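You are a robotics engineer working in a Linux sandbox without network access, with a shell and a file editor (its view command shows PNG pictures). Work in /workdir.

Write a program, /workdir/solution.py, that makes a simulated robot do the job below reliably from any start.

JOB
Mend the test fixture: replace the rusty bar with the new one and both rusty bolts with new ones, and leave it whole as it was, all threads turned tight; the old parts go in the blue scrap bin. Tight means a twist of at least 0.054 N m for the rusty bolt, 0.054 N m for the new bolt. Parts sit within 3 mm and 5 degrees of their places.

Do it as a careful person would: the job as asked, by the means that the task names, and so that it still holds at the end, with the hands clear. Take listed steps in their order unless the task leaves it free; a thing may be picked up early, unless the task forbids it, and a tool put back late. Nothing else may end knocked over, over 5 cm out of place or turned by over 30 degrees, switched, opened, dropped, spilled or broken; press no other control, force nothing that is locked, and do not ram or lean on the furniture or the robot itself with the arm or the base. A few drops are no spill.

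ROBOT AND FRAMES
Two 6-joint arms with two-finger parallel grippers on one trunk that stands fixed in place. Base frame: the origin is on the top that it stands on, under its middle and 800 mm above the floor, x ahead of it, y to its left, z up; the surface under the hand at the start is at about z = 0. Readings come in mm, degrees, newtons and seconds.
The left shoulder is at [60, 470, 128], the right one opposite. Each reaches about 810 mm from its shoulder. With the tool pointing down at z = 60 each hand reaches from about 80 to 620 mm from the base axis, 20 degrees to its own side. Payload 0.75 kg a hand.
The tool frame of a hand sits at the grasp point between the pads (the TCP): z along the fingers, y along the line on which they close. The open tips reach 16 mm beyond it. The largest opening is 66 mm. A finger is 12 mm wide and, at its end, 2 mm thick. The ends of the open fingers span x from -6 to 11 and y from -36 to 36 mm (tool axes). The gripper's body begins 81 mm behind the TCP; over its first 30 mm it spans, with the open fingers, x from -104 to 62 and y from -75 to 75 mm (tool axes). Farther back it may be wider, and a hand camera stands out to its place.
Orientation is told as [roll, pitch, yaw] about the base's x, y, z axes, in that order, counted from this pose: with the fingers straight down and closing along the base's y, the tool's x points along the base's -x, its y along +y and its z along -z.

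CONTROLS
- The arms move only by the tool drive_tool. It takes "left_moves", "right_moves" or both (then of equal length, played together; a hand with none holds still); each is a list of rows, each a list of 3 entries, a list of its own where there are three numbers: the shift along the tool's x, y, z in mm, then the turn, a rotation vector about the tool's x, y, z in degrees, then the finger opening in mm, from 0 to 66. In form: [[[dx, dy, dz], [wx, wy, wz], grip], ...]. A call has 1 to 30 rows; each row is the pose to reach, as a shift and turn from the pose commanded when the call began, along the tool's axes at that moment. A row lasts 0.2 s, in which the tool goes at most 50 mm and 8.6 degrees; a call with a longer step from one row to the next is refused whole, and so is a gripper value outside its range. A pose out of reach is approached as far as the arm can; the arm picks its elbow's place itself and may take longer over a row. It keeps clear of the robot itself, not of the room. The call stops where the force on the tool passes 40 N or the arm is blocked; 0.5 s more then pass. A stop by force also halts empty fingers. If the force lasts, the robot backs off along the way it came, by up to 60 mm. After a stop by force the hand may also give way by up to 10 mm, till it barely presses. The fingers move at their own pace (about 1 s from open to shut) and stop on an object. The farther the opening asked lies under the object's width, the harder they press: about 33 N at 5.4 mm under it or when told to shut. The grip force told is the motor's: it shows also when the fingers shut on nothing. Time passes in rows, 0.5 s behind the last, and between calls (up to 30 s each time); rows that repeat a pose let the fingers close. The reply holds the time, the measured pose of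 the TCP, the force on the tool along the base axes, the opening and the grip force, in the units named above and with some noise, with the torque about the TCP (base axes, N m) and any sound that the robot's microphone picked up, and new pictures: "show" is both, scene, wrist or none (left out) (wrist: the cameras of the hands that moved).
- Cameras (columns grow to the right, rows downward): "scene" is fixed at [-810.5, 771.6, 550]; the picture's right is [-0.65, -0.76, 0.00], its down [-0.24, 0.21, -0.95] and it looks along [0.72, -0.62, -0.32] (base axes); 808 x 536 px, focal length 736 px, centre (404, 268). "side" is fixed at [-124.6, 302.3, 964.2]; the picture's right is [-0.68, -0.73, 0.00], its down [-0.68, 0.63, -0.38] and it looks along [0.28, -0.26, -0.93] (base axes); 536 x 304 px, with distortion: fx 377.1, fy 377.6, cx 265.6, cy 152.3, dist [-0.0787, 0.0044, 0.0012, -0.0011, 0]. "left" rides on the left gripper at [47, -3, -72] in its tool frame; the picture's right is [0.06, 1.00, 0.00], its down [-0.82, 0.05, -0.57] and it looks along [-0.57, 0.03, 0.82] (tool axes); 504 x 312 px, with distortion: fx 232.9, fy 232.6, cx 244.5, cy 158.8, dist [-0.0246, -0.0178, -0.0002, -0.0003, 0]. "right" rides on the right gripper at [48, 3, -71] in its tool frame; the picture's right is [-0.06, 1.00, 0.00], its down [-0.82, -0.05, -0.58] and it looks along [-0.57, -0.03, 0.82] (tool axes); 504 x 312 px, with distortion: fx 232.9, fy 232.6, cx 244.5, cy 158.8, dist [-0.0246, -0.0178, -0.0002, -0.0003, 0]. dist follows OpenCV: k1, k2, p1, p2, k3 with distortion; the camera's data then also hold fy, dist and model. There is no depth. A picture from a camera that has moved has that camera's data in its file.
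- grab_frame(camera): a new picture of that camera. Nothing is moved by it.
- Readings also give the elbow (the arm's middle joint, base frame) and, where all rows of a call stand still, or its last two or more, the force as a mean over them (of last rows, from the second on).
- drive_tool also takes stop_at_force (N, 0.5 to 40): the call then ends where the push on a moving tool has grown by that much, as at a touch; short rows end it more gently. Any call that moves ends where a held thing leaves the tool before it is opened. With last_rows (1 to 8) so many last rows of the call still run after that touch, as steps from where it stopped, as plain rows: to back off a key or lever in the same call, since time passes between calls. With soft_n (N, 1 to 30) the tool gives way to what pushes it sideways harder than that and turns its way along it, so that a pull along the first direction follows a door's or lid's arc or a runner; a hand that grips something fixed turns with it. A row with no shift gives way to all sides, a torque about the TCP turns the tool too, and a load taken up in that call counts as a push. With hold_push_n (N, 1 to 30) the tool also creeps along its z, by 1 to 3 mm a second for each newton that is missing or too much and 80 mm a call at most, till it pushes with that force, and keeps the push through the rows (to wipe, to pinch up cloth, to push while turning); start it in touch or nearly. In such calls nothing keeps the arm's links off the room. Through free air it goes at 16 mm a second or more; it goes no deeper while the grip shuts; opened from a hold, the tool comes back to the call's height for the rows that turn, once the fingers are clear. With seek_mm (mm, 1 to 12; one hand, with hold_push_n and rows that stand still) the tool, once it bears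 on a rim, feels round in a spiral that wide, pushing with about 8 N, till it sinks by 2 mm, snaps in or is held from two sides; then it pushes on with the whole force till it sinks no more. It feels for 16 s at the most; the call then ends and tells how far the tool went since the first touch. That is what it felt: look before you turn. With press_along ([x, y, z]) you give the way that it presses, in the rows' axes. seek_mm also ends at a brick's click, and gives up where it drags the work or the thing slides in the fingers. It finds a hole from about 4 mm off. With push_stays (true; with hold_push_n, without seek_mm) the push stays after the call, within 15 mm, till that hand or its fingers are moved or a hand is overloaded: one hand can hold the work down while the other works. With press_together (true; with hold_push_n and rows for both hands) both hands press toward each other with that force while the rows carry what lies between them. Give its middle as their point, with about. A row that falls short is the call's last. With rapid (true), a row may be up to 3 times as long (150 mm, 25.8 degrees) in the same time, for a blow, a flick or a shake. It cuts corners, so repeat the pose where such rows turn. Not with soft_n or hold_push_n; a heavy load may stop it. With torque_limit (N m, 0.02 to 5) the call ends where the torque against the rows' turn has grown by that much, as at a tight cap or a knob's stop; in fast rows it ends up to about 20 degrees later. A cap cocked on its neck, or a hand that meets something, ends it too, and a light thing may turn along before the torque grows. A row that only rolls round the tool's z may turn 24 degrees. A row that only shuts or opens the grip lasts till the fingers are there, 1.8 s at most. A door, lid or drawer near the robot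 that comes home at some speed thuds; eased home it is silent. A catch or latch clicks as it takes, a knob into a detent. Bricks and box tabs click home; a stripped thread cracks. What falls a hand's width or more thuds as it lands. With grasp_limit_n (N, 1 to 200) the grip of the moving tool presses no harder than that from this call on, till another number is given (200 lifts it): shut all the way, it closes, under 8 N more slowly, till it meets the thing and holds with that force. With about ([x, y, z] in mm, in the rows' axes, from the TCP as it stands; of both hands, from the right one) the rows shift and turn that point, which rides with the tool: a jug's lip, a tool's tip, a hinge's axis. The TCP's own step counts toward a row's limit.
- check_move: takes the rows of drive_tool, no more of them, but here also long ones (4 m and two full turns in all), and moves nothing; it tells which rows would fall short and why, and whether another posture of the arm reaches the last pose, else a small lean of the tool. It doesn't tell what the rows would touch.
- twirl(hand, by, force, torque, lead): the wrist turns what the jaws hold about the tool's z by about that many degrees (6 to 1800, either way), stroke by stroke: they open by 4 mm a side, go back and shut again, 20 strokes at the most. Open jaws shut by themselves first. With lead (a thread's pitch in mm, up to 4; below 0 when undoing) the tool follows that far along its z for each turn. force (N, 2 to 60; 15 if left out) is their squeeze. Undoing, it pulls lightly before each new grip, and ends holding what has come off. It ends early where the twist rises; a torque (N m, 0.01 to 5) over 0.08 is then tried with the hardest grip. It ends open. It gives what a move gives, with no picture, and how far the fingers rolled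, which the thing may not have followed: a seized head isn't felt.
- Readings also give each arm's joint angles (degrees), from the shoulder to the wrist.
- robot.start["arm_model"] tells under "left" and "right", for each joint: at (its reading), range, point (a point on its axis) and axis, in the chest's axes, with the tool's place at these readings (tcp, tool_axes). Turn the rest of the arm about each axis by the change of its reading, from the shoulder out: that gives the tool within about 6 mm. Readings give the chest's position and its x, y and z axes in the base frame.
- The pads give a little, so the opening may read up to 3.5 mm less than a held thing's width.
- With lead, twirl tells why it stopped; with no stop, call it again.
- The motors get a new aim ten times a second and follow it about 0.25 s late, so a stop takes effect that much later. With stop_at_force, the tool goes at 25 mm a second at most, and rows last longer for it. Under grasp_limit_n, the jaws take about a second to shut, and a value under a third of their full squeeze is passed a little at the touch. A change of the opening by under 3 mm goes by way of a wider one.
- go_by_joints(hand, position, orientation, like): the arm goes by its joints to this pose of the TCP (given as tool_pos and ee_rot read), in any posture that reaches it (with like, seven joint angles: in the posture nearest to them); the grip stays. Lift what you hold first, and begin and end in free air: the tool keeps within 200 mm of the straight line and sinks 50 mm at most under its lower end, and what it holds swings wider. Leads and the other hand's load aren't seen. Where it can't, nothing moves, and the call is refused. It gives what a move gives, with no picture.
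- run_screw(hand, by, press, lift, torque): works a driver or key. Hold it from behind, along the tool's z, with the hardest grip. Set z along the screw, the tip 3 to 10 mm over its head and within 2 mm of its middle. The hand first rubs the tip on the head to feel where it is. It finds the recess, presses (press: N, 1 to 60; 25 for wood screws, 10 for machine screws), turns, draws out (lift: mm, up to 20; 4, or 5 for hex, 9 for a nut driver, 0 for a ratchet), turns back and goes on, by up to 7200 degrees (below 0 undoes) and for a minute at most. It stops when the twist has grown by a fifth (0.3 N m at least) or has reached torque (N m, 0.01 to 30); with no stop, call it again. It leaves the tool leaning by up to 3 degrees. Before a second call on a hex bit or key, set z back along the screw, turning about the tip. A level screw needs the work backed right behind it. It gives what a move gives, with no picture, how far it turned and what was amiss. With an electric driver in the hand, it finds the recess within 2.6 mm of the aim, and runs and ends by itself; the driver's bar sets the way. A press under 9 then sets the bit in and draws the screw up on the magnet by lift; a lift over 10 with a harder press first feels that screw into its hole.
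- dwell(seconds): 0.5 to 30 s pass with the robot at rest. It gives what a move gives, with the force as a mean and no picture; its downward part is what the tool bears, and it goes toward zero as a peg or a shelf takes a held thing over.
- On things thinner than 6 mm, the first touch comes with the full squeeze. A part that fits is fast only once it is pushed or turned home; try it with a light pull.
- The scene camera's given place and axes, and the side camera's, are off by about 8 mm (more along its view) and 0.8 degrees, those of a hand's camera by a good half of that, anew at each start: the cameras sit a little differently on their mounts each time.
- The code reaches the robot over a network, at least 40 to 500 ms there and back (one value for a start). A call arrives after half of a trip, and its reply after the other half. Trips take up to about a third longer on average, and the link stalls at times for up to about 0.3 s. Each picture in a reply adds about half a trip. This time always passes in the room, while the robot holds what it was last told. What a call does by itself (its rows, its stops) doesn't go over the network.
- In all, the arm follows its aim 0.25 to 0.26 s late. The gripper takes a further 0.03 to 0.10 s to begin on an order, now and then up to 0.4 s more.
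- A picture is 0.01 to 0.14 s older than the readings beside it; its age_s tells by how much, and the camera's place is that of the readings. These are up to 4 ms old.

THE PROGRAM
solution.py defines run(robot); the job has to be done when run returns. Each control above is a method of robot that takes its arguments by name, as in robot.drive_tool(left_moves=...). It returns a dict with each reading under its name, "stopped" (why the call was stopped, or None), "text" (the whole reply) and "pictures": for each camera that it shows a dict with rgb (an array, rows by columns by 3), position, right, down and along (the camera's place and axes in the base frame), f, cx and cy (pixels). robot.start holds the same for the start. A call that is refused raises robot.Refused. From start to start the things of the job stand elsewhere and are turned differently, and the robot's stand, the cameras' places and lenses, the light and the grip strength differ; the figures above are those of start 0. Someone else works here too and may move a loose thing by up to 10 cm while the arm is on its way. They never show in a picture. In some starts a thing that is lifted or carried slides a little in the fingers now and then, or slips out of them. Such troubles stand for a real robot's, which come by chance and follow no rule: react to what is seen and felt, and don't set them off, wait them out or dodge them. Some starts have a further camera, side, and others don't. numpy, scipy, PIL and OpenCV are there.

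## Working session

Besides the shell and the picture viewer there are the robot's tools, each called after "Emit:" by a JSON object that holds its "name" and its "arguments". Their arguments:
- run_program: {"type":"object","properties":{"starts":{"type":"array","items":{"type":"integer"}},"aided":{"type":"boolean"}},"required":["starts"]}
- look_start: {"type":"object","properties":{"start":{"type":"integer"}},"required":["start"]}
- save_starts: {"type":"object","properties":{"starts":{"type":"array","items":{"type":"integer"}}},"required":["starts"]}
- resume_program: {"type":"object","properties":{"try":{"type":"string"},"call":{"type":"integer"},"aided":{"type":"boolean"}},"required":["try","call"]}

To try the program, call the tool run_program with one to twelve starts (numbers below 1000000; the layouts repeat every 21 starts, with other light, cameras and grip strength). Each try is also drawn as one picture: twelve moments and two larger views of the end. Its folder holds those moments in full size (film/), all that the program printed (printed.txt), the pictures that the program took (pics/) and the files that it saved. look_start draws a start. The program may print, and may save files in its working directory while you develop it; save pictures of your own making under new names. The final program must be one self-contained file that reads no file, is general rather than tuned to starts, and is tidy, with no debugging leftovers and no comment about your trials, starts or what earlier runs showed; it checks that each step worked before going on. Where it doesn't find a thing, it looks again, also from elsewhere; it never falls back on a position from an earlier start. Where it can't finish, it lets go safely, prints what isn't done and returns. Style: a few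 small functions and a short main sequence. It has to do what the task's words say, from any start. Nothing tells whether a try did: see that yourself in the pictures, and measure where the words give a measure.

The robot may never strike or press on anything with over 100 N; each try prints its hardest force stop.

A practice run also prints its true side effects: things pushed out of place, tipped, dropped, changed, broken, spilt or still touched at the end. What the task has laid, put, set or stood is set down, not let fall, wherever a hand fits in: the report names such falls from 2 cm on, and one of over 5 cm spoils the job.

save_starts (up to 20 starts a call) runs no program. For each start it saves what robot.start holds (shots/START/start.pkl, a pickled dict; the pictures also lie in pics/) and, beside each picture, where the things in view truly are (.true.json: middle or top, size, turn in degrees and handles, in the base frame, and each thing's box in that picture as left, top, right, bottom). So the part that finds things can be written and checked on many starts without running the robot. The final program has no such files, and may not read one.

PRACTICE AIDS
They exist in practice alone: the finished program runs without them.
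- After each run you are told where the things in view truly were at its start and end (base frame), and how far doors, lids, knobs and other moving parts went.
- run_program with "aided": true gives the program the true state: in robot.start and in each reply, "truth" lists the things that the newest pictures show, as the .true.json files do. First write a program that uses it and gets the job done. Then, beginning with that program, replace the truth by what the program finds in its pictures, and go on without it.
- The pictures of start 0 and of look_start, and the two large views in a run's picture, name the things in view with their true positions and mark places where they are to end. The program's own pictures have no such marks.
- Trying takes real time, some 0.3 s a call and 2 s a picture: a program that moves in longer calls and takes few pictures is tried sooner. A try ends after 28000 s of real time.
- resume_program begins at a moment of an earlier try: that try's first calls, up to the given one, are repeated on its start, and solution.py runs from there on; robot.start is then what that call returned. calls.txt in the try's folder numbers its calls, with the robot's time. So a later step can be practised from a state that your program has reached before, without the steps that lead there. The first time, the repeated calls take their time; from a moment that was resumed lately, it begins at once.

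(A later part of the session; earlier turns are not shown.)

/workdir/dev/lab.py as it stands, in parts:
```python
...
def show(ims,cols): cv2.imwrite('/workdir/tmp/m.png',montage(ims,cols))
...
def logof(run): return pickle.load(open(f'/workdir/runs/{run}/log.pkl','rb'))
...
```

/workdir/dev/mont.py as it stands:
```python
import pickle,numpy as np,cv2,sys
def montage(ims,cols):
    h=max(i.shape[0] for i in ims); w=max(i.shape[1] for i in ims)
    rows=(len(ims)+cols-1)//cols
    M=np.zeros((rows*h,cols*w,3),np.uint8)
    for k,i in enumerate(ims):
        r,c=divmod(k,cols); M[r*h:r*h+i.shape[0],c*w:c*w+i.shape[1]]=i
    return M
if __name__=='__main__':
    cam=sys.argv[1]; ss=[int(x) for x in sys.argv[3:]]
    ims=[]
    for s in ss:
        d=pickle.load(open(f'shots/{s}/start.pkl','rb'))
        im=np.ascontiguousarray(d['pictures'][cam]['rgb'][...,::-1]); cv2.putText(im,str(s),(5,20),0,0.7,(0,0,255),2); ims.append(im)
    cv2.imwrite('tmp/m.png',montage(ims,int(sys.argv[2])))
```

```bash
cd /workdir && cat src/e_arm.py src/f_plan.py
```

```text
# ---------------------------------------------------------------- the arms

class Lag:
    """Learns how far each joint trails its command: by an offset of the whole command, by a drift of its own,
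    by its sag under load, and by its friction."""

    def __init__(self):
        self.value = np.r_[np.zeros(12), 0, 0.8, 0.45, 0, 0.1, 0, np.ones(6)]
        self.cov = np.diag(np.repeat([3.8, 0.6, 0.01, 0.35, 0.25], [3, 3, 6, 6, 6]) ** 2)

    @staticmethod
    def terms(T, J, sense):
        lever, load = np.eye(6), J[2] / 8
        lever[:3, 3:] = np.radians(np.cross(np.eye(3), T[:3, 3] - (150, 0, 150)).T)
        friction = [0.09, 0.11, 0.35, 0.13, 0.14, 0.15] + abs(load) * [0, 0.58, 0.1, 0, 0, 0]
        return np.c_[np.linalg.solve(J, lever), np.eye(6), np.diag(load), np.diag(sense * friction)]

    def learn(self, T, J, sense, lag, moved, pace):
        self.cov[6:12, 6:12] += np.eye(6) * (0.03 ** 2 + 1e-5 * abs(moved).sum())
        self.cov[18:, 18:] += np.diag(0.03 ** 2 + 2e-4 * abs(moved))
        used = sense != 0
        H, noise = self.terms(T, J, sense)[used], np.hypot(0.12, 0.02 * np.minimum(pace, 6))[used]
        gain = self.cov @ H.T @ inv(H @ self.cov @ H.T + np.diag(noise ** 2))
        self.value += gain @ np.clip(lag[used] - H @ self.value, -0.8, 0.8)
        self.value[18:] = np.clip(self.value[18:], 0.5, 2)
        self.cov -= gain @ H @ self.cov

    def restart(self):
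        """After a stop the command is where the tool is."""
        self.value[:12], self.cov[:12], self.cov[:, :12] = 0, 0, 0
        self.cov[:6, :6] = np.diag(np.repeat([1, 0.2], 3) ** 2)


class Arm:
    """One arm. It is steered in joint angles, so that each joint's offset and friction can be made up for."""

    JOINTS = [0, 1, 3, 4, 5, 6]

    def __init__(self, robot, side, belief):
        self.robot, self.side, self.belief = robot, side, belief
        self.sign = 1 if side == "left" else -1
        model, chest = robot.start["arm_model"][side], np.array(robot.start["chest position"])
        self.axes, self.points, self.zero, self.limits = (
            np.array(model[key], float)[self.JOINTS] for key in ("axis", "point", "at", "range"))
        self.points += chest
        self.zero_pose = pose(model["tcp"] + chest, Rotation.from_matrix(np.transpose(model["tool_axes"])).as_matrix())
        self.lag, self.offsets, self.white = Lag(), np.zeros(6), None
        belief.add(self, [0.7, 0.7, 0.7, 1.5, 1.5, 3.0])
        self.read(robot.start)
        self.command, self.grip = self.q.copy(), min(66, self.opening)
        self.mount = inv(self.fk(self.q)[0]) @ told_camera(robot.start["pictures"][side])

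    def correct(self, change):
        self.offsets = self.offsets + change

    @property
    def pose(self):
        return self.fk(self.q + self.offsets)[0]

    def fk(self, q):
        """The tool's pose at these joint angles, and its Jacobian."""
        T, axes, points = np.eye(4), [], []
        for axis, point, angle in zip(unit(self.axes), self.points, q - self.zero):
            axes.append(T[:3, :3] @ axis)
            points.append(apply(T, point))
            R = rot(axis * angle)
            T = T @ pose(point - R @ point, R)
        T = T @ self.zero_pose
        return T, np.c_[np.radians(np.cross(axes, T[:3, 3] - np.array(points))), axes].T

    def ik(self, target, q):
        """Joint angles near q that give this pose; None where there are none."""
        for _ in range(40):
            T, J = self.fk(q)
            step = np.linalg.solve(J.T @ J + 1e-4 * np.eye(6), J.T @ gap(target, T))
            q = q + step * min(1, 20 / (abs(step).max() + 1e-9))
            if abs(step).max() < 1e-3:
                return wrap(q)

    def read(self, reply):
        """Takes in a reply's readings; the joint angles are made to agree with the tool's pose, which is read finer."""
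        self.reply = reply
        position, angles, joints, self.opening, force, torque = (reply[f"{self.side}_{key}"] for key in (
            "tool_pos", "ee_rot", "joint angles", "opening", "contact_force", "torque"))
        read = pose(position, Rotation.from_euler("xyz", angles, degrees=True).as_matrix() @ DOWN_POSE)
        q = np.array(joints)[self.JOINTS]
        T, J = self.fk(q)
        weighted = J.T * np.repeat([0.06, 0.25], 3)
        self.q = q + np.linalg.solve(weighted @ J + np.eye(6), weighted @ gap(read, T))
        self.force, self.torque = np.array(force), np.array(torque)

    def send(self, path, **options):
        """Commands these joint angles, one set for each row. Gives the reason of a stop, if any."""
        for first in range(0, len(path), 30):
            steps = [inv(self.fk(self.command)[0]) @ self.fk(q)[0] for q in path[first:first + 30]]
            rows = [[T[:3, 3].round(3).tolist(), rotvec(T).round(3).tolist(), float(self.grip)] for T in steps]
            self.read(self.robot.drive_tool(**{self.side + "_moves": rows}, **options))
            if self.reply["stopped"]:
                self.command = self.q.copy()
                self.lag.restart()
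                return self.reply["stopped"]
            self.command = np.array(path[first:first + 30][-1])

    def reach(self, target):
        """Joint angles for a pose that keep away from the joints' ends and the awkward postures, or None."""
        q = self.ik(target, np.array([60.0, 0, 90, 0, 80, 0]))
        if q is not None and (abs(q - self.limits.mean(1)) < np.ptp(self.limits, axis=1) / 2 - 5).all():
            return q if q[2] > 38 and q[4] > 20 and abs(q[3]) < 110 else None

    def line(self, target, speed):
        """Joint angles, one set for each row, that take the tool straight to a pose."""
        start = self.q + self.offsets
        way = self.ik(target, start) - start
        ends = self.pose[:3, 3], target[:3, 3]
        rates = [self.fk(start + way * share)[1] @ way for share in (0, 0.5, 1)]
        count = int(np.ceil(max(max(norm(v[:3]) / (0.2 * speed), norm(v[3:]) / 6.5) for v in rates) + 1e-6))
        path = []
        for share in np.arange(1, count + 1) / count:
            q = start + way * share
            straight = self.ik(pose(ends[0] + (ends[1] - ends[0]) * share, self.fk(q)[0][:3, :3]), q)
            path.append(q if straight is None else straight)
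        return np.array(path) - self.offsets

    def follow(self, path, learn=True, **options):
        """Moves through these joint angles, leading each joint by its lag, and ends with no strain in the joints."""
        start, turned, sense, rows = self.q, self.q, np.zeros(6), []
        for q in path:
            moving = abs(q - turned) > 0.04
            sense, turned = np.where(moving, np.sign(q - turned), sense), np.where(moving, q, turned)
            rows.append(np.where(sense, q + Lag.terms(*self.fk(q), sense) @ self.lag.value, self.command))
        at_rest = np.where(sense, q + Lag.terms(*self.fk(q), 0 * sense) @ self.lag.value, self.command)
        stop = self.send(rows + rows[-1:] * 2 + [at_rest], **options)
        moved = self.q - start
        self.belief.loosen(self, np.sqrt(abs(moved)) * 0.02 + [0.01, 0.03, 0.03, 0.08, 0.08, 0.08])
        if learn and not stop:
            self.lag.learn(*self.fk(q), sense, rows[-1] - self.q, moved, abs(moved) / len(path))
        return stop

    def go(self, target, speed=160, learn=True, **options):
        return self.follow(self.line(target, speed), learn, **options)

    def trim(self, point, within):
        """Brings the tool's position to within so many mm of a point, with the three large joints."""
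        for _ in range(5):
            miss = point - self.pose[:3, 3]
            if norm(miss / within) < 1:
                return True
            self.follow([self.q + np.r_[np.linalg.solve(self.fk(self.q)[1][:3, :3], 0.8 * miss), 0, 0, 0]])
        return False

    def settle(self, target, within=0.7, speed=160):
        self.go(target, speed)
        return self.trim(target[:3, 3], within)

    def set_grip(self, opening, force=200):
        self.grip = opening
        self.send([self.command], grasp_limit_n=force)
        return self.opening

    def roll(self, angle, advance=0.0, rate=22.5, **options):
        """Turns the tool about its own axis while it advances along it."""
        count = int(np.ceil(abs(angle) / rate))
        rows = [[[0, 0, advance * i / count], [0, 0, angle * i / count], float(self.grip)] for i in range(1, count + 1)]
        self.read(self.robot.drive_tool(**{self.side + "_moves": rows}, **options))
        goal = self.fk(self.command)[0] @ pose((0, 0, advance), rot((0, 0, angle)))
        self.command = self.q.copy() if self.reply["stopped"] else self.ik(goal, self.q)
        if self.reply["stopped"]:
            self.lag.restart()
        return self.reply["stopped"]

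    def look(self):
        q = self.q
        view = View(self.robot.grab_frame(camera=self.side)["pictures"][self.side], self,
                    lambda change: self.fk(q + self.offsets + change)[0] @ self.mount)
        view.hide(fingers(self.opening), self.mount)
        return view

    def calibrate(self, views):
        """Finds where the camera truly sits on the hand, by the open fingers, and how it shows the bench's colour."""
        view, parts, belief = copy.copy(views[0]), fingers(66), Belief()
        view.rgb, view.clear = np.max([view.rgb for view in views], 0), np.ones_like(view.clear)
        view.owner = belief.add(Body("no arm", [], np.eye(4)), np.zeros(6))
        ends = belief.add(Body("fingers", parts[:2], np.eye(4)), [4, 4, 4, 0.5, 0.5, 0.5])
        ends.holder = self
        shift = best_shift(ends, view, parts[2:], grid(np.arange(-13, 14), np.arange(-13, 14), np.arange(-8, 9, 4)))
        belief.fit(ends, view, parts[2:], shift).adopt()
        self.mount = inv(ends.pose) @ self.mount
        for view in views:
            view.hide(fingers(66), self.mount)
        colours = np.concatenate([view.rgb[view.mask([WORK_AREA]) & view.clear > 0] for view in views])
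        colours = colours[colours[:, 0] > 0.8 * colours[:, 2]]
        self.white = np.median(colours[colours[:, 1] > np.percentile(colours[:, 1], 35)], 0)
# ---------------------------------------------------------------- the bench as seen from above

CELL = 1.5
CELLS = np.stack(np.meshgrid(np.arange(-130, 330, CELL), np.arange(-460, 440, CELL)), -1)


def from_above(views, z, evidence, hidden=()):
    """Joins what the pictures tell about each cell at height z; the nearer pictures count more.

    evidence(view, lay) gives that for one picture, where lay(image) lays an image of it out on the cells."""
    X, total, weights = np.dstack([CELLS, np.full(CELLS.shape[:2], z)]), 0, 0.03
    for view in views:
        pixels = view.pixels(X).astype(np.float32)

        def lay(image):
            return cv2.remap(np.float32(image), pixels, None, cv2.INTER_LINEAR)

        weight = lay(view.clear > view.mask([*TRUNK, *hidden], grow=3)) * (300 / norm(X - view.camera[:3, 3], axis=-1)) ** 5
        total, weights = total + weight * evidence(view, lay), weights + weight
    return np.float32(total / weights)


def stencil(solids, yaw, size=121):
    """The cells that these pieces cover when turned by yaw."""
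    covered = np.zeros((size, size), np.uint8)
    for solid in solids:
        corners = (solid.points @ rot((0, 0, yaw)).T)[:, :2] / CELL + size // 2
        cv2.fillConvexPoly(covered, cv2.convexHull(np.round(corners).astype(np.int32)), 1)
    return covered


def peaks(scores, yaws, z, count, apart=20):
    """The best places in a stack of score maps, one map for each yaw: (score, pose), best first."""
    best, found = np.max(scores, 0), []
    for _ in range(count):
        cell = np.unravel_index(best.argmax(), best.shape)
        found.append((best[cell], flat(*CELLS[cell], z, yaws[np.argmax([score[cell] for score in scores])])))
        best[norm(CELLS - CELLS[cell], axis=-1) < apart] = -1
    return found


def by_colour(views, layers, yaws, z=0, count=1, hidden=()):
    """Places where a thing's colours are seen. Each layer: a kind, its height, its pieces, and pieces on top of them."""
    scores = np.zeros((len(yaws), *CELLS.shape[:2]), np.float32)
    for kind, height, solids, on_top in layers:
        plan = from_above(views, height, lambda view, lay: 2 * lay(view.tint(kind)) - 1, hidden)
        for score, yaw in zip(scores, yaws):
            whole = stencil(solids, yaw)
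            inside, around = whole - stencil(on_top, yaw), cv2.dilate(whole, np.ones((13, 13))) - whole
            score += cv2.filter2D(plan, -1, inside / inside.sum() - around / around.sum()) / (2 * len(layers))
    return peaks(scores, yaws, z, count, 40)


def oriented_edges(view, lay):
    """How strong an edge runs through each cell, for twelve ways across it."""
    r, g, b = np.log(lay(view.rgb) + 12).transpose(2, 0, 1)
    image = cv2.GaussianBlur(np.dstack([g, 2.5 * (b - r)]), (0, 0), 0.8)
    dx, dy = cv2.Sobel(image, -1, 1, 0), cv2.Sobel(image, -1, 0, 1)
    strength = np.array([abs(dx * np.cos(a) + dy * np.sin(a)).max(-1) for a in np.radians(np.arange(0, 180, 15, dtype=np.float32))])
    return np.clip((strength - np.roll(strength, 6, 0) * 1.5) / (strength + 0.15), -0.3, 1)


def by_edges(edges, solids, yaws, z, count):
    """Places where the outline of these pieces, seen from above, is met by edges all round."""
    scores = []
    for yaw in yaws:
        covered = cv2.GaussianBlur(np.float32(stencil(solids, yaw, 61)), (0, 0), 1.2)
        dx, dy = cv2.Sobel(covered, -1, 1, 0), cv2.Sobel(covered, -1, 0, 1)
        rim, way = np.hypot(dx, dy) * (abs(covered - 0.5) < 0.3), np.round(np.degrees(np.arctan2(dy, dx)) / 15) % 12
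        scores.append(sum(cv2.filter2D(edges[k], -1, rim * (way == k)) for k in range(12)) / rim.sum())
    return peaks(scores, yaws, z, count, 12)
```

```bash
cd /workdir && cat src/g_bench.py src/h_job.py
```

```text
# ---------------------------------------------------------------- the bench and what is on it

CARRY_HEIGHT = 150
LEVEL = np.array([1, 1, 0.02, 0.02, 0.02, 1])


class GiveUp(Exception):
    pass


def looking_at(arm, point, R, distance):
    """The tool's pose, turned as R, that shows this point from that far: between open fingertips, beyond shut ones."""
    way = rot((0, -12 if arm.grip == 0 else -24, 0))[:, 2]
    return pose(point - R @ (arm.mount[:3, 3] + distance * way), R)


class Bench:
    def __init__(self, robot):
        self.robot, self.belief, self.things = robot, Belief(), []
        self.left, self.right = (Arm(robot, side, self.belief) for side in ("left", "right"))
        self.busy = None

    def add(self, name, solids, T, spread):
        self.things.append(self.belief.add(Body(name, solids, T), spread))
        return self.things[-1]

    def others(self, thing):
        near = [other for other in self.things if other is not thing and norm(gap(other.place, thing.place)[:3]) < 220]
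        return [piece for other in near for piece in other.pieces(thing.place)]

    def crowding(self, poses, opening, but=()):
        """A cost for how near the hand comes to things at these poses."""
        obstacles = SURROUNDINGS + [piece for thing in self.things if thing not in but for piece in thing.pieces()]
        parts, cost = hand(opening), 0
        wire = np.concatenate([part.wire() for part in parts])
        for T in poses:
            for obstacle in obstacles:
                corners = apply(inv(T), obstacle.points)
                depth = max(obstacle.depth(apply(T, wire)).max(), *(part.depth(corners).max() for part in parts))
                cost += max(0, depth + 10) ** 2 * (0.2 if obstacle.kind in ("bench", "far side") else 1)
        return cost

    def travel(self, arm, target):
        """Brings an arm to a pose by way of the carrying height, with the other arm out of its way."""
        if self.busy not in (None, arm):
            self.park(self.busy)
        self.busy = arm
        here, way = arm.pose, gap(target, arm.pose)
        if norm(way[:2]) > 30 or norm(way[3:]) > 40:
            if here[2, 3] < CARRY_HEIGHT - 5:
                arm.go(raised(here, CARRY_HEIGHT - here[2, 3]))
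            if target[2, 3] < CARRY_HEIGHT - 5:
                arm.go(raised(target, CARRY_HEIGHT - target[2, 3]))
        arm.go(target)

    def park(self, arm):
        self.busy = arm
        self.travel(arm, pose((150, 310 * arm.sign, 230), facing(0)))
        self.busy = None

    def fit(self, thing, view, search=6, guess=None):
        """Fits a thing to a picture, searching so many mm round its place, or round a guess of it."""
        among, known = self.others(thing), thing.pose
        thing.pose = known if guess is None else guess
        steps = np.linspace(-search, search, 9)
        start = nudge(thing.pose, best_shift(thing, view, among, grid(steps, steps)))
        thing.pose = known
        return self.belief.fit(thing, view, among, gap(start, known))

    def measure(self, thing, view, spread=0, search=6, guess=None):
        """Corrects a thing's pose from a picture. False if it isn't seen near where it was thought to be."""
        self.belief.loosen(thing, spread)
        fit = self.fit(thing, view, search, guess)
        if fit.share > 0.35 and fit.length > 10:
            fit.adopt()
            return True
        return False
# ---------------------------------------------------------------- picking and placing

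def grasps(thing):
    """The tool's poses, in the thing's frame, by which it can be held; each with a cost."""
    if "bolt" in thing.name:
        options = [(yaw, pitch, cost) for yaw in range(0, 360, 60) for pitch, cost in ((25, 0), (52, 60), (65, 90))]
    else:
        options = [(yaw, pitch, cost) for yaw in (-90, 90) for pitch, cost in ((25, 0), (0, 10), (45, 40), (-20, 40))]
    return [(pose(R=facing(yaw, pitch)) @ pose(-PAD), cost) for yaw, pitch, cost in options]


def width(thing):
    return 17 if "bolt" in thing.name else 26


def best_place(bench, arm, thing, held, places):
    """Of these places for a held thing, the one that suits the arm best, with its cost."""
    options = []
    for place in places:
        tool = place @ inv(held)
        q = arm.reach(tool)
        if q is not None and arm.reach(raised(tool, 55)) is not None:
            options.append((abs(q[5]) * 0.3 + abs(q[3]) * 0.3 + bench.crowding([tool], 30, [thing, bench.fixture]), place))
    return min(options, key=lambda option: option[0], default=(np.inf, None))


def plan_grasp(bench, thing, places):
    options = []
    for arm in (bench.left, bench.right):
        for grasp, cost in grasps(thing):
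            tool = thing.place @ grasp
            looks = [looking_at(arm, thing.place[:3, 3], tool[:3, :3], distance) for distance in (150, 230)]
            if tool[2, 2] < -0.5 and all(arm.reach(T) is not None for T in [tool, *looks]):
                q = arm.reach(tool)
                cost += bench.crowding([tool, *looks], width(thing) + 18, [thing]) + abs(q[5]) * 0.1 + abs(q[3]) * 0.3
                options.append((cost + max(0, 70 - q[2]) + best_place(bench, arm, thing, inv(grasp), places)[0], arm, grasp))
    cost, arm, grasp = min(options, key=lambda option: option[0], default=(np.inf, None, None))
    if cost > 1500:
        raise GiveUp(f"there is no room to take hold of the {thing.name}")
    return arm, grasp


def close_on(bench, arm, thing):
    """Shuts the fingers on a thing. From then on it is taken to ride with the tool."""
    if abs(arm.set_grip(0) - width(thing)) > 4:
        return False
    held = inv(arm.pose) @ thing.place
    thing.holder = arm
    bench.belief.reset(thing, nudge(held, np.r_[0, -held[1, 3], 0, 0, 0, 0]), [1.5, 0.4, 1.5, 1.5, 3, 2])
    return True


def let_go(bench, thing, by=12):
    arm, place = thing.holder, thing.place
    thing.holder = None
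    bench.belief.reset(thing, place, [2, 2, 2, 3, 3, 3])
    arm.set_grip(width(thing) + by)
    arm.go(raised(arm.pose, 30), speed=80, learn=False)


def pick(bench, thing, places):
    for distance in (230, 150):
        arm, grasp = plan_grasp(bench, thing, places)
        arm.grip = 66
        bench.travel(arm, looking_at(arm, thing.place[:3, 3], (thing.place @ grasp)[:3, :3], distance))
        bench.measure(thing, arm.look(), 2 * LEVEL, 9)
    arm, grasp = plan_grasp(bench, thing, places)
    arm.grip = width(thing) + 18
    arm.go(raised(thing.place @ grasp, 25))
    bench.measure(thing, arm.look(), LEVEL)
    arm.go(thing.place @ grasp, speed=60)
    if not close_on(bench, arm, thing):
        raise GiveUp("missed")
    arm.go(raised(arm.pose, 30), speed=60)
    bench.measure(thing, arm.look(), search=3)


def scrap(bench, thing, spot):
    """Sets a held thing down at a spot on the floor of the bin."""
    arm = thing.holder
    bench.travel(arm, looking_at(arm, apply(bench.bin.place, (0, 0, 40)), facing(60), 270))
    view = arm.look()
    bench.measure(bench.bin, view, 2 * LEVEL, 9)
    bench.measure(thing, view, 1, 3)
    tool = spot(bench.bin.place) @ inv(thing.pose)
    arm.go(raised(tool, 125))
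    arm.go(raised(tool, 12), speed=80, learn=False)
    arm.go(tool, speed=30, learn=False)
    let_go(bench, thing, 6)
    arm.go(raised(arm.pose, 90))
    bench.things.remove(thing)


# ---------------------------------------------------------------- bolts

def over_head(bench, arm, hole, turn=0, height=0, centred=False):
    """The tool's pose for turning the bolt in a hole: on its axis, or with the head in the middle of the pads."""
    head = apply(bench.bar.place, (0, hole, BAR_HALF + HEAD + height))
    yaw = heading(bench.fixture.place[:3, 0]) + turn
    return pose(head, facing(yaw)) @ pose((-PAD[0] * centred, 0, -13.5))


def inspect(bench, arm, near=None):
    """Looks at the fixture along its length and measures it and its bar."""
    R = bench.fixture.place[:3, :3] @ facing(-90 * arm.sign, 0 if arm is bench.right else 20)
    arm.grip = 66
    bench.travel(arm, looking_at(arm, apply(bench.fixture.place, (0, 0, 50)), R, 230))
    return measure_fixture(bench, arm.look())


def measure_fixture(bench, view):
    before = bench.fixture.place
    seen = bench.measure(bench.fixture, view, 0.7 * LEVEL)
    return seen and (bench.bar is None or bench.measure(bench.bar, view, 0.5 * LEVEL, 3))


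def approach_head(bench, arm, hole):
    inspect(bench, arm)
    bench.travel(arm, over_head(bench, arm, hole, 90, 30))
    measure_fixture(bench, arm.look())
    arm.grip = 30
    arm.go(over_head(bench, arm, hole, 90), speed=60)


def stroke(bench, arm, hole, sense):
    """Turns a bolt half a turn, in (sense 1) or out (-1). True if it resisted."""
    start = 30 + 90 * sense
    arm.roll(wrap(heading(-arm.pose[:3, 0]) - heading(bench.fixture.place[:3, 0]) - 30) + 30 - start + 1e-3)
    miss = gap(over_head(bench, arm, hole, start), arm.pose)
    if norm(miss[:3]) > 1.2:
        arm.go(nudge(arm.pose, miss * [1, 1, 1, 0, 0, 0]))
    arm.set_grip(0, 15)
    stop = arm.roll(180 * sense, torque_limit=0.1 if sense > 0 else 0.4)
    arm.set_grip(30)
    return bool(stop) and "torque" in stop


def wrench(bench, arm, hole, angle, **options):
    """Turns a bolt slowly, with its head in the middle of the pads."""
    arm.settle(over_head(bench, arm, hole, 90 + angle / 2, centred=True), 1.0)
    arm.set_grip(0, 18)
    return arm.go(over_head(bench, arm, hole, 90 - angle / 2, centred=True), speed=2, learn=False, **options)


def unscrew(bench, bolt, hole):
    arm = bench.right
    approach_head(bench, arm, hole)
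    wrench(bench, arm, hole, -60)
    arm.set_grip(30)
    for _ in range(11):
        stroke(bench, arm, hole, -1)
    arm.go(over_head(bench, arm, hole, 60, 5, True))
    arm.set_grip(0, 15)
    arm.go(over_head(bench, arm, hole, 90, 9, True), learn=False)
    bolt.pose = pose(apply(arm.pose, PAD), bench.bar.place[:3, :3])
    close_on(bench, arm, bolt)
    arm.go(raised(arm.pose, 50), speed=40, learn=False)


def screw(bench, bolt, hole):
    arm = bench.right
    approach_head(bench, arm, hole)
    for count in range(16):
        if stroke(bench, arm, hole, 1):
            break
    stop = wrench(bench, arm, hole, 70, torque_limit=0.13)
    arm.set_grip(30)
    arm.go(raised(arm.pose, 40))


def seat_bar(bench, bar):
    arm = bar.holder
    seats = lambda: [bench.fixture.place @ SEAT @ flat(0, 0, 0, yaw) for yaw in (0, 180)]
    tool = lambda: best_place(bench, arm, bar, bar.pose, seats())[1] @ inv(bar.pose)
    for height in (55, 20):
        bench.travel(arm, raised(tool(), height))
        view = arm.look()
        bench.measure(bar, view, 0.5, 3)
        bench.measure(bench.fixture, view, 0.7 * LEVEL)
    arm.go(raised(tool(), 12), speed=40)
    arm.settle(raised(tool(), 7))
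    arm.go(raised(tool(), -2), speed=20, learn=False)
    let_go(bench, bar)
    bench.bar = bar
    bench.belief.reset(bar, bench.fixture.place @ SEAT, [1.5, 1.5, 1, 1, 2, 1.5])
    inspect(bench, arm)


def over_hole(bench, hole):
    mouth = apply(bench.bar.place, (0, hole, BAR_HALF + TIP))
    return [pose(mouth, rot((0, 0, yaw))) for yaw in range(0, 360, 30)]


def insert(bench, bolt, hole):
    arm = bolt.holder
    R = best_place(bench, arm, bolt, bolt.pose, over_hole(bench, hole))[1][:3, :3]
    tool = lambda height: raised(pose(over_hole(bench, hole)[0][:3, 3], R), height) @ inv(bolt.pose)
    bench.travel(arm, tool(30))
    for attempt in range(8):
        for height in (30, 7)[attempt > 0:]:
            arm.go(tool(height), speed=60)
            view = arm.look()
            bench.measure(bolt, view, 0.5, 3)
            measure_fixture(bench, view)
        arm.settle(tool(3))
        arm.go(tool(-5), speed=15, learn=False)
        if gap(arm.pose, tool(-5))[2] < 2.5:
            break
        arm.go(raised(arm.pose, 5), learn=False)
    arm.go(raised(arm.pose, -19), speed=25, learn=False)
    let_go(bench, bolt)
```

```bash
cd /workdir && cat dev/mk.py dev/harness.py dev/lab.py dev/e9.py dev/t26.py dev/t27.py
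```

```text
import pickle,sys,glob,numpy as np
g,N,V=pickle.load(open('/workdir/tmp/finger.pkl','rb'))
s=''.join(open(f).read()+'\n\n' for f in sorted(glob.glob('/workdir/src/*.py'))+['/workdir/dev/harness.py',sys.argv[1]])
key=lambda n:tuple(pickle.load(open(f'/workdir/shots/{n}/start.pkl','rb'))['pictures']['scene']['position'].round(0).tolist())
s+='\nEXTRA={}\nNOM={'+','.join(f"'{h}':np.array({N[h].round(4).tolist()})" for h in('left','right'))+'}\n'
s+='MOUNTS='+repr({key(n):{h:V[(n,h)].round(2).tolist() for h in('left','right')} for n in range(40)})+'\n'
open('/workdir/solution.py','w').write(s)
import pickle,traceback,io,builtins,functools,time
np.set_printoptions(suppress=True,linewidth=170,precision=2)
OUT=io.StringIO(); LOG=[]; TAG=[]; FITS=[]; LAST={}
def note(*a): builtins.print(f"{LAST.get('t',0):6.1f} {len(LOG):4d}",*a,file=OUT)
class Spy:
    def __init__(s,robot,extra={}):
        s.r=robot; s.start={**extra,**robot.start}; s.Refused=robot.Refused; LAST.update(robot.start)
    def __getattr__(s,name):
        def f(**k):
            o=getattr(s.r,name)(**k); LOG.append((name,'/'.join(TAG),k,o)); LAST.update(o)
            odd=[l[:110] for l in o['text'].split('\n') if any(w in l for w in('sound','hear','crack','stopped','short','thud'))]
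            if odd: note('  !',TAG[-1:] ,odd)
            return o
        return f
def things(name,o=None): return [(t['centre'],t.get('yaw'),t.get('tilt')) for t in (o or LAST).get('truth',[]) if t['name']==name and 'centre' in t]
def traced(f,loud=True):
    @functools.wraps(f)
    def g(*a,**k):
        TAG.append(f.__name__)
        if loud: note('>',f.__name__,*[getattr(x,'name',getattr(x,'side',x)) for x in a[1:] if isinstance(x,(Body,Arm,int,float,str))])
        try: r=f(*a,**k)
        finally: TAG.pop()
        return r
    return g
_fit=Belief.fit
def fit(self,thing,view,among=(),*a,**k):
    share,n,adopt=_fit(self,thing,view,among,*a,**k); A=view.owner
    rec=dict(name=thing.name,pic=getattr(view,'index',None),tag='/'.join(TAG),share=share,n=n,held=bool(thing.holder),solids=[(s.points,s.kind) for s in thing.solids],among=[(s.points,s.kind) for s in among],before=inv(thing.pose)@(A.mount if thing.holder else view.camera)); FITS.append(rec)
    def ad():
        rel=lambda:thing.pose if thing.holder else inv(A.fk(view.q+A.offsets)[0])@thing.pose
        b=rel(); adopt(); rec['after']=inv(thing.pose)@(A.mount if thing.holder else view.camera)
        tr=sorted(things(thing.name,view.reply),key=lambda t:norm(np.subtract(t[0],thing.place[:3,3])))
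        note(f'    fit {thing.name}{" held" if thing.holder else ""} {share:.2f}/{n} moved',gap(rel(),b).round(1),'at',thing.place[:3,3].round(1),round(heading(thing.place[:3,1])),round(angle_between(thing.place[:3,2],UP),1),*tr[:1])
    if share<=.35: note(f'    poor {thing.name} {share:.2f}/{n}')
    return share,n,ad
Belief.fit=fit
_look=Arm.look
def look(self):
    v=_look(self); v.q=self.q; v.index=len(LOG)-1; v.reply=LOG[-1][3]; return v
Arm.look=look
def say(A,tag='',target=None):
    note('   ',tag,A.pose[:3,3].round(1) if target is None else gap(A.pose,target).round(1),'F',A.force.round(1),'Tz',A.torque[2],'op',A.opening)
_go=Arm.go
def go(self,target,*a,**k):
    r=_go(self,target,*a,**k); e=gap(self.pose,target)
    if not k.get('learn',True) or norm(e[:3])>3: say(self,'go',target)
    return r
Arm.go=go
_trim=Arm.trim
def trim(self,point,within):
    n=len(LOG); e=self.pose[:3,3]-point; r=_trim(self,point,within)
    if len(LOG)>n: note('    trim',len(LOG)-n,e.round(1),(self.pose[:3,3]-point).round(1))
    return r
Arm.trim=trim
def run(robot):
    try: main(Spy(robot,EXTRA))
    except Exception: traceback.print_exc(file=OUT)
    finally: pickle.dump((robot.start,LOG),open('log.pkl','wb')); pickle.dump(FITS,open('fits.pkl','wb')); open('out.txt','w').write(OUT.getvalue())
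import sys,pickle,json,glob,time,os
sys.path.insert(0,'/workdir/dev')
from mont import montage
for _f in sorted(glob.glob('/workdir/src/*.py')): exec(compile(open(_f).read(),_f,'exec'))
np.set_printoptions(suppress=True,linewidth=170,precision=2)
_g,_N,_V=pickle.load(open('/workdir/tmp/finger.pkl','rb'))
def tool(x,y,z,yaw,pitch=0): return pose((x,y,z),rot((0,0,yaw))@rot((0,pitch,0))@DOWN_POSE)
def shot(n): return pickle.load(open(f'/workdir/shots/{n}/start.pkl','rb'))
class Fake:
    def __init__(s,start): s.start=start; s.pic=None
    def grab_frame(s,camera): return {'pictures':{camera:s.pic}}
def arms(n):
    B=Belief(); rb=Fake(shot(n)); A={h:Arm(rb,h,B) for h in('left','right')}
    for h in A: A[h].mount=nudge(_N[h],_V[(n,h)])
    return B,A
def views(run,A):
    st,L=pickle.load(open(f'/workdir/runs/{run}/log.pkl','rb')); last=st; out=[]
    for name,tag,k,o in L:
        if 'right_tool_pos' in o: last=o
        for h in A:
            if h in (o.get('pictures') or {}):
                A[h].read(last); A[h].robot.pic=o['pictures'][h]; v=A[h].look(); v.tag=tag; v.side=h; v.truth=o.get('truth'); v.q=A[h].q; v.opening=A[h].opening; out.append(v)
    return out
def tpose(v): return v.owner.fk(v.q+v.owner.offsets)[0]
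def draw(view,o=None,Z=2,box=None,text=''):
    x0,y0,x1,y1=box or (0,0,view.rgb.shape[1],view.rgb.shape[0])
    im=cv2.resize(np.ascontiguousarray(view.rgb[y0:y1,x0:x1,::-1]).astype(np.uint8),None,fx=Z,fy=Z,interpolation=cv2.INTER_CUBIC)
    for oo in ([] if o is None else o if isinstance(o,list) else [o]):
      for u,w,sh,seen in zip(oo.u,oo.weight,oo.shift,oo.seen):
        if seen: cv2.circle(im,tuple(int(a) for a in np.clip((u-[x0,y0]+.5)*Z,-1e4,1e4)),1 if Z>2 else 0,(0,255,0) if w>.25 and abs(sh)<.9 else (255,0,255) if w>.25 else (255,200,0),-1)
    cv2.putText(im,text,(3,14),0,.5,(0,0,255),1)
    return im
def outline(thing,v,among=()): return Outline(thing.solids,v,inv(thing.pose)@v.camera,among=among).snap(2)
def coarse(thing,v,R=9,among=()):
    cam=lambda x,C=v.camera:inv(nudge(thing.pose,x))@C
    o=Outline(thing.solids,v,cam(np.zeros(6)),among=among)
    xs=[np.r_[a,b,0,0,0,c] for a in np.arange(-R,R+.1,1.5) for b in np.arange(-R,R+.1,1.5) for c in ((-3,0,3) if R>9 else (0,))]
    return xs[o.match(np.stack([v.pixels(o.X,cam(x)) for x in xs],1)).argmax()]
def show(ims,cols): cv2.imwrite('/workdir/tmp/m.png',montage(ims,cols))
def truth(s,name):
    out={}
    for f in glob.glob(f'/workdir/shots/{s%21}/pics/*.true.json')+glob.glob(f'/workdir/shots/{s%21+21}/pics/*.true.json'):
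        for t in json.load(open(f))['things']:
            if t['name']==name and 'centre' in t: out[tuple(np.round(np.array(t['centre'])/8))]=t
    L=[]
    for t in out.values():
        if all(norm(np.subtract(t['centre'],u['centre']))>8 for u in L): L.append(t)
    return L
def plot(series,title='',size=(760,230),ylim=None):
    W,H=size; im=np.full((H,W,3),255,np.uint8); X=np.concatenate([np.asarray(s[0],float) for s in series]); Y=np.concatenate([np.asarray(s[1],float) for s in series])
    x0,x1=X.min(),X.max()+1e-9; y0,y1=ylim or (Y.min(),Y.max()+1e-9)
    px=lambda x:int(40+(x-x0)/(x1-x0)*(W-50)); py=lambda y:int(H-18-(np.clip(y,y0,y1)-y0)/(y1-y0)*(H-28))
    def ticks(a,b):
        s=10**np.floor(np.log10((b-a)/4)); s*=[1,2,5,10][np.searchsorted([1.5,3.5,7.5],(b-a)/4/s)]; return np.arange(np.ceil(a/s)*s,b,s)
    for y in ticks(y0,y1): cv2.line(im,(40,py(y)),(W,py(y)),(215,)*3); cv2.putText(im,f'{y:.3g}' if abs(y)>1e-9 else '0',(0,py(y)+4),0,.35,(0,0,0))
    for x in ticks(x0,x1): cv2.line(im,(px(x),0),(px(x),H-18),(215,)*3); cv2.putText(im,f'{x:.3g}' if abs(x)>1e-9 else '0',(px(x)-8,H-4),0,.35,(0,0,0))
    for x,y,c,r in series:
        for a,b in zip(x,y): cv2.circle(im,(px(a),py(b)),r,c,-1)
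    cv2.putText(im,title,(45,12),0,.45,(0,0,0)); return im
RUNS=lambda pat='01[45]':sorted((os.path.basename(d) for d in glob.glob(f'/workdir/runs/{pat}_start*')),key=lambda r:int(r.split('start')[1]))
def logof(run): return pickle.load(open(f'/workdir/runs/{run}/log.pkl','rb'))
def alltruth(run):
    st,L=logof(run); T={}
    for o in [st]+[l[3] for l in L]:
        for t in o.get('truth',[]):
            if 'centre' in t and all(norm(np.subtract(t['centre'],u['centre']))>5 for u in T.get(t['name'],[])): T.setdefault(t['name'],[]).append(t)
    return T
NOMINAL,MOUNTV=_N,_V
def load_views(run,B=None,tags=None):
    """bench-less replay: calibrated arms and all views of a run"""
    st,L=logof(run); st={**st,'pictures':st.get('pictures')}; b=Bench(Fake(st)); V=[]; last=st; prev={}
    for i,(name,tag,k,o) in enumerate(L):
        if 'right_tool_pos' in o: last=o
        for A in(b.left,b.right):
            if A.side in (o.get('pictures') or {}):
                A.read(last); A.robot.pic=o['pictures'][A.side]; v=A.look(); v.tag=tag; v.q=A.q; v.opening=A.opening; v.index=i; v.truth=o.get('truth'); V.append(v)
    for A in(b.left,b.right):
        A.calibrate([v for v in V if v.owner is A and v.tag.split('/')[-1]=='survey'][:5])
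    for v in V: v.hide(fingers(v.opening),v.owner.mount)
    return b,V
def tie(b,V):
    b.fixture=b.bar=None; out=[]
    for A in(b.left,b.right):
        own=[v for v in V if v.owner is A and v.tag=='survey'][:5][::-1]
        (s,P),v=max(((by_colour([v],[('dark',50,FIXTURE[1:2],[]),('plate',16,FIXTURE[:1],[])],np.arange(-90,90,6))[0],v) for v in own[:2]),key=lambda x:x[0][0])
        if b.fixture is None:
            b.fixture=b.add('test fixture',FIXTURE,P,[30,30,.02,.02,.02,8]); b.bar=b.add('rusty bar',bar_shape('hidden'),P@SEAT,0)
        for w in [v]+[w for w in own if w is not v]:
            g=P if w is v else None
            b.bar.pose=(b.fixture.pose if g is None else g)@SEAT
            f=b.fit(b.fixture,w,9,g); out.append(f'{f.share:.2f}/{f.length}/{f.surprise:.1f}')
            if f.share>.35: f.adopt()
    b.bar.pose=b.fixture.pose@SEAT
    return out
def crop(v,thing,among=(),Z=4,R=(50,75),text='',camera=None,centre=(0,0,30)):
    cam=inv(thing.pose)@(thing.holder.mount if thing.holder else v.camera) if camera is None else camera
    c=v.pixels(np.array([centre],float),cam)[0].round().astype(int); x0=int(np.clip(c[0]-R[0],0,504-2*R[0])); y0=int(np.clip(c[1]-R[1],0,312-2*R[1]))
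    return draw(v,Outline(thing.solids,v,cam,among=among).snap(2),Z,(x0,y0,x0+2*R[0],y0+2*R[1]),text)
def main(robot):
    b=Bench(robot); M=MOUNTS[tuple(robot.start['pictures']['scene']['position'].round(0).tolist())]; T={}
    for A in(b.left,b.right): A.mount=nudge(NOM[A.side],np.array(M[A.side]))
    TAG.append('survey'); b.park(b.right)
    for A in(b.left,b.right):
        for y in(350,280,210,140,70):
            b.travel(A,pose((130,y*A.sign,230),facing(-90*A.sign))); A.look()
    TAG.pop()
    for o in [robot.start]+[l[3] for l in LOG]:
        for t in o.get('truth',[]):
            if 'centre' in t: T.setdefault(t['name'],{})[tuple(np.round(np.array(t['centre'])/4))]=t
    def known(name,solids,spread,dz=0,z=None,dyaw=-90):
        out=[]
        for t in T.get(name,{}).values():
            if all(norm(np.subtract(t['centre'][:2],o.pose[:2,3]))>8 for o in out):
                out.append(b.add(name,solids,flat(*t['centre'][:2],t['centre'][2]+dz if z is None else z,t['yaw']+dyaw),spread))
                if name=='new bar' and t['tilt']: b.belief.loosen(out[-1],[0,0,3,10,10,0])
                if name=='new bolt' and t['tilt']>45: out[-1].pose[2,3]=25
        return out
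    b.fixture,=known('test fixture',FIXTURE,3*LEVEL,z=0,dyaw=90); b.bar,=known('rusty bar',bar_shape('rust'),3*LEVEL,dyaw=90)
    b.bin,=known('blue scrap bin',BIN,3*LEVEL,z=0,dyaw=0); known('spares board',BOARD,3*LEVEL,z=0,dyaw=90)
    bar,=known('new bar',bar_shape('brass'),3*LEVEL); new=known('new bolt',bolt_shape('steel'),[3,3,.5,.5,.5,8],17,dyaw=90)
    TAG.append('inspect'); inspect(b,b.right); TAG.pop()
    TAG.append('hover'); b.travel(b.right,over_head(b,b.right,28,90,30)); measure_fixture(b,b.right.look()); TAG.pop()
    TAG.append('inspect'); inspect(b,b.left); TAG.pop()
    for thing,places in [(bar,[b.fixture.place@SEAT@flat(0,0,0,y) for y in(0,180)])]+[(n,over_hole(b,h)) for n,h in zip(new,HOLES)]:
        TAG.append(thing.name)
        try:
            arm,grasp=plan_grasp(b,thing,places); note('plan',thing.name,arm.side,round(heading(-(thing.place@grasp)[:3,0])),round(angle_between(-(thing.place@grasp)[:3,2],UP)))
            for distance in(230,150):
                b.travel(arm,looking_at(arm,thing.place[:3,3],(thing.place@grasp)[:3,:3],distance)); arm.look()
            arm.trim(arm.pose[:3,3]+(1.5,1,-1),.6)
        except GiveUp as e: note('giveup',e)
        TAG.pop()
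from lab import *
for run in RUNS():
    b,V=load_views(run); T=alltruth(run); o=tie(b,V); print(run[4:],(b.fixture.pose[:2,3]-T['test fixture'][0]['centre'][:2]).round(1),round(heading(b.fixture.pose[:3,0]),1),*o)
    print('      ',b.left.offsets.round(1),b.right.offsets.round(1))
from lab import *
ims=[]
for run,ii in [('014_start3',(4,8,9)),('015_start10',(9,)),('015_start11',(4,8)),('014_start4',(4,8))]:
    b,V=load_views(run); tie(b,V)
    for i in ii: ims.append(crop(V[i],b.fixture,b.others(b.fixture),text=f'{run} {i}',R=(48,70)))
show(ims,4)
```

```bash
cd /workdir && cat dev/t16.py && cat > dev/t28.py <<'E'
from lab import *
ims=[]
for run in ['014_start3','015_start10','015_start11']:
    st,L=logof(run)
    P=[(i,l[1],h,p) for i,l in enumerate(L) for h,p in (l[3].get('pictures') or {}).items()]
    print(run,[(i,t,h) for i,t,h,p in P])
    for k in (3,4,9):
        ims.append(np.ascontiguousarray(P[k][3]['rgb'][...,::-1]))
show(ims,3)
E
cd dev && python t28.py
```

```text
from lab import *
run=sys.argv[1]; st,L=pickle.load(open(f'/workdir/runs/{run}/log.pkl','rb'))
P=[(i,tag,h,o['pictures'][h]) for i,(name,tag,k,o) in enumerate(L) for h in('left','right') if h in (o.get('pictures') or {})]
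if len(sys.argv)<4: print([(i,t,h[0]) for i,t,h,p in P]); sys.exit()
ims=[]
for i,t,h,p in P:
    if str(i) in sys.argv[3].split(','):
        im=np.ascontiguousarray(p['rgb'][...,::-1]); cv2.putText(im,f'{i} {t} {h[0]}',(5,305),0,0.5,(0,0,255),1); ims.append(im)
show(ims,int(sys.argv[2]))
014_start3 [(2, 'survey', 'left'), (4, 'survey', 'left'), (6, 'survey', 'left'), (8, 'survey', 'left'), (10, 'survey', 'left'), (13, 'survey', 'right'), (15, 'survey', 'right'), (17, 'survey', 'right'), (19, 'survey', 'right'), (21, 'survey', 'right'), (23, 'inspect', 'right'), (26, 'hover', 'right'), (30, 'inspect', 'left'), (32, 'new bar', 'left'), (35, 'new bar', 'left'), (43, 'new bolt', 'left'), (46, 'new bolt', 'left'), (51, 'new bolt', 'left'), (54, 'new bolt', 'left')]
015_start10 [(2, 'survey', 'left'), (4, 'survey', 'left'), (6, 'survey', 'left'), (8, 'survey', 'left'), (10, 'survey', 'left'), (13, 'survey', 'right'), (15, 'survey', 'right'), (17, 'survey', 'right'), (19, 'survey', 'right'), (21, 'survey', 'right'), (23, 'inspect', 'right'), (26, 'hover', 'right'), (30, 'inspect', 'left'), (32, 'new bar', 'left'), (35, 'new bar', 'left'), (40, 'new bolt', 'left'), (44, 'new bolt', 'left'), (53, 'new bolt', 'left'), (57, 'new bolt', 'left')]
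015_start11 [(2, 'survey', 'left'), (4, 'survey', 'left'), (6, 'survey', 'left'), (8, 'survey', 'left'), (10, 'survey', 'left'), (13, 'survey', 'right'), (15, 'survey', 'right'), (17, 'survey', 'right'), (19, 'survey', 'right'), (21, 'survey', 'right'), (23, 'inspect', 'right'), (26, 'hover', 'right'), (30, 'inspect', 'left'), (32, 'new bar', 'left'), (35, 'new bar', 'left'), (41, 'new bolt', 'left'), (44, 'new bolt', 'left'), (52, 'new bolt', 'left'), (55, 'new bolt', 'left')]
```

View /workdir/tmp/m.png

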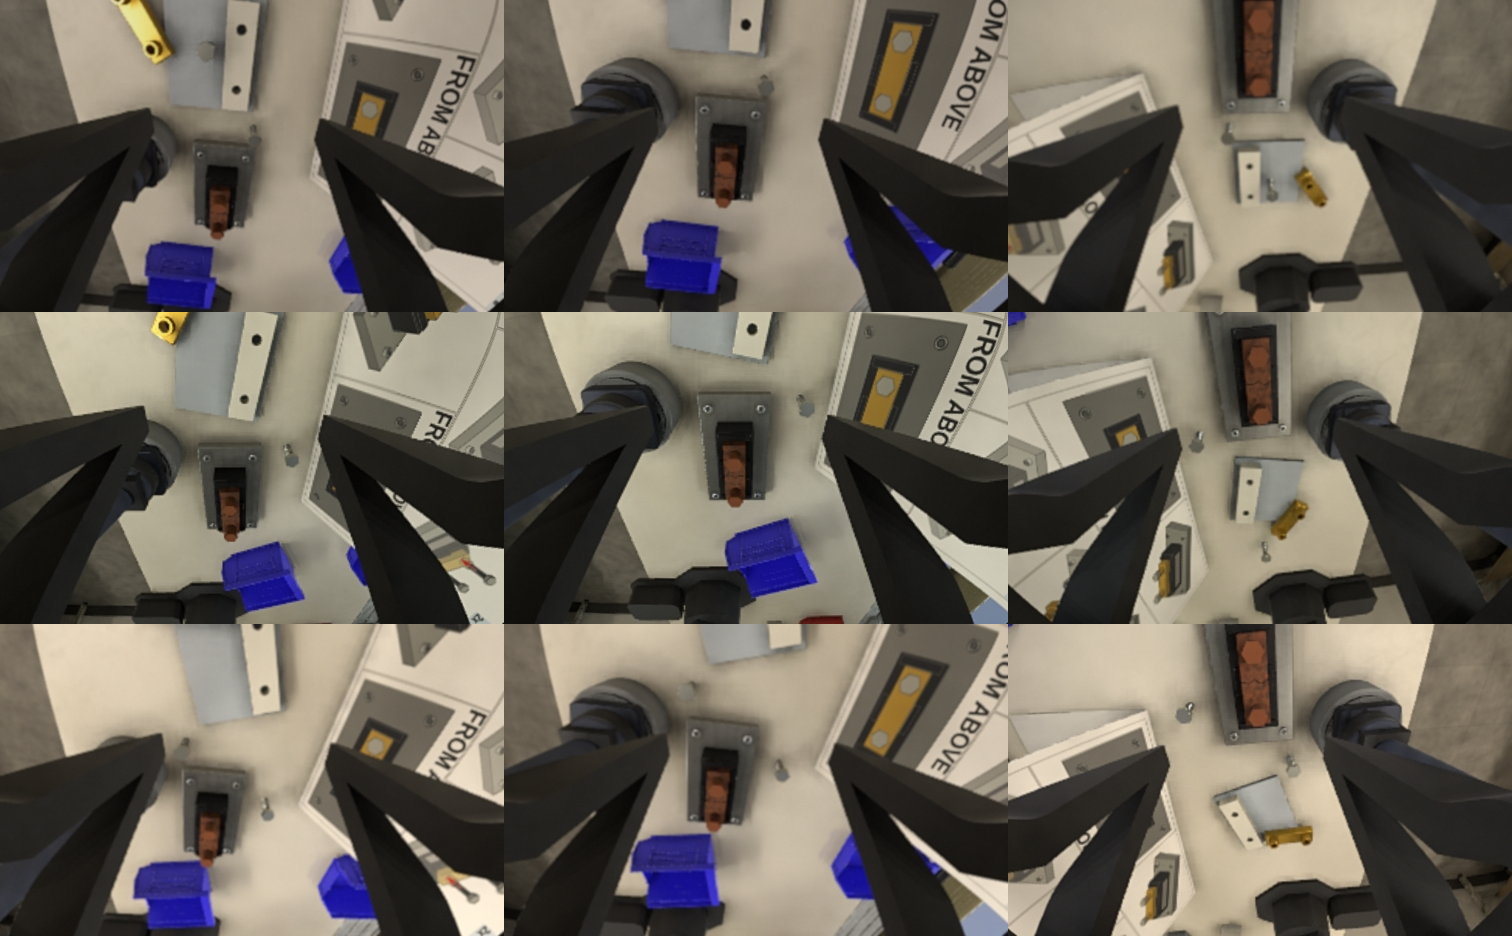

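```bash
cd /workdir/dev && python t16.py 013_start0 3
```

```text
[(2, 'survey', 'l'), (4, 'survey', 'l'), (6, 'survey', 'l'), (8, 'survey', 'l'), (11, 'survey', 'r'), (13, 'survey', 'r'), (15, 'survey', 'r'), (17, 'survey', 'r'), (19, 'unscrew/inspect', 'r'), (21, 'unscrew', 'r'), (85, 'scrap', 'r'), (93, 'unscrew/inspect', 'r'), (96, 'unscrew', 'r'), (161, 'scrap', 'r'), (169, 'oldbar/inspect', 'r'), (172, 'oldbar', 'r'), (176, 'oldbar', 'r'), (179, 'scrap', 'r'), (187, 'inspect', 'r'), (190, 'inspect', 'l'), (192, 'pick', 'l'), (195, 'pick', 'l'), (197, 'pick', 'l'), (201, 'pick', 'l'), (205, 'seat_bar', 'l'), (207, 'seat_bar', 'l'), (215, 'seat_bar/inspect', 'l'), (218, 'pick', 'l'), (221, 'pick', 'l'), (223, 'pick', 'l'), (227, 'pick', 'l'), (231, 'insert', 'l'), (233, 'insert', 'l'), (246, 'pick', 'l'), (250, 'pick', 'l'), (252, 'pick', 'l'), (256, 'pick', 'l'), (260, 'insert', 'l'), (262, 'insert', 'l'), (271, 'insert', 'l'), (284, 'screw/inspect', 'r'), (287, 'screw', 'r'), (368, 'screw/inspect', 'r'), (371, 'screw', 'r'), (424, 'inspect', 'r')]
```

```bash
cd /workdir/dev && cat > t29.py <<'E'
from lab import *
st,L=logof('013_start0'); ims=[]
for i in (179,187,190,205,207,215):
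    p=list(L[i][3]['pictures'].values())[0]['rgb'].astype(np.float32)
    im=(np.clip(p/255,0,1)**0.55*255).astype(np.uint8)[...,::-1]
    im=cv2.resize(np.ascontiguousarray(im[:,130:370]),None,fx=2,fy=2,interpolation=cv2.INTER_CUBIC); cv2.putText(im,str(i),(5,20),0,.6,(0,0,255),1); ims.append(im)
show(ims,3)
E
python t29.py
```

```text
(no output)
```

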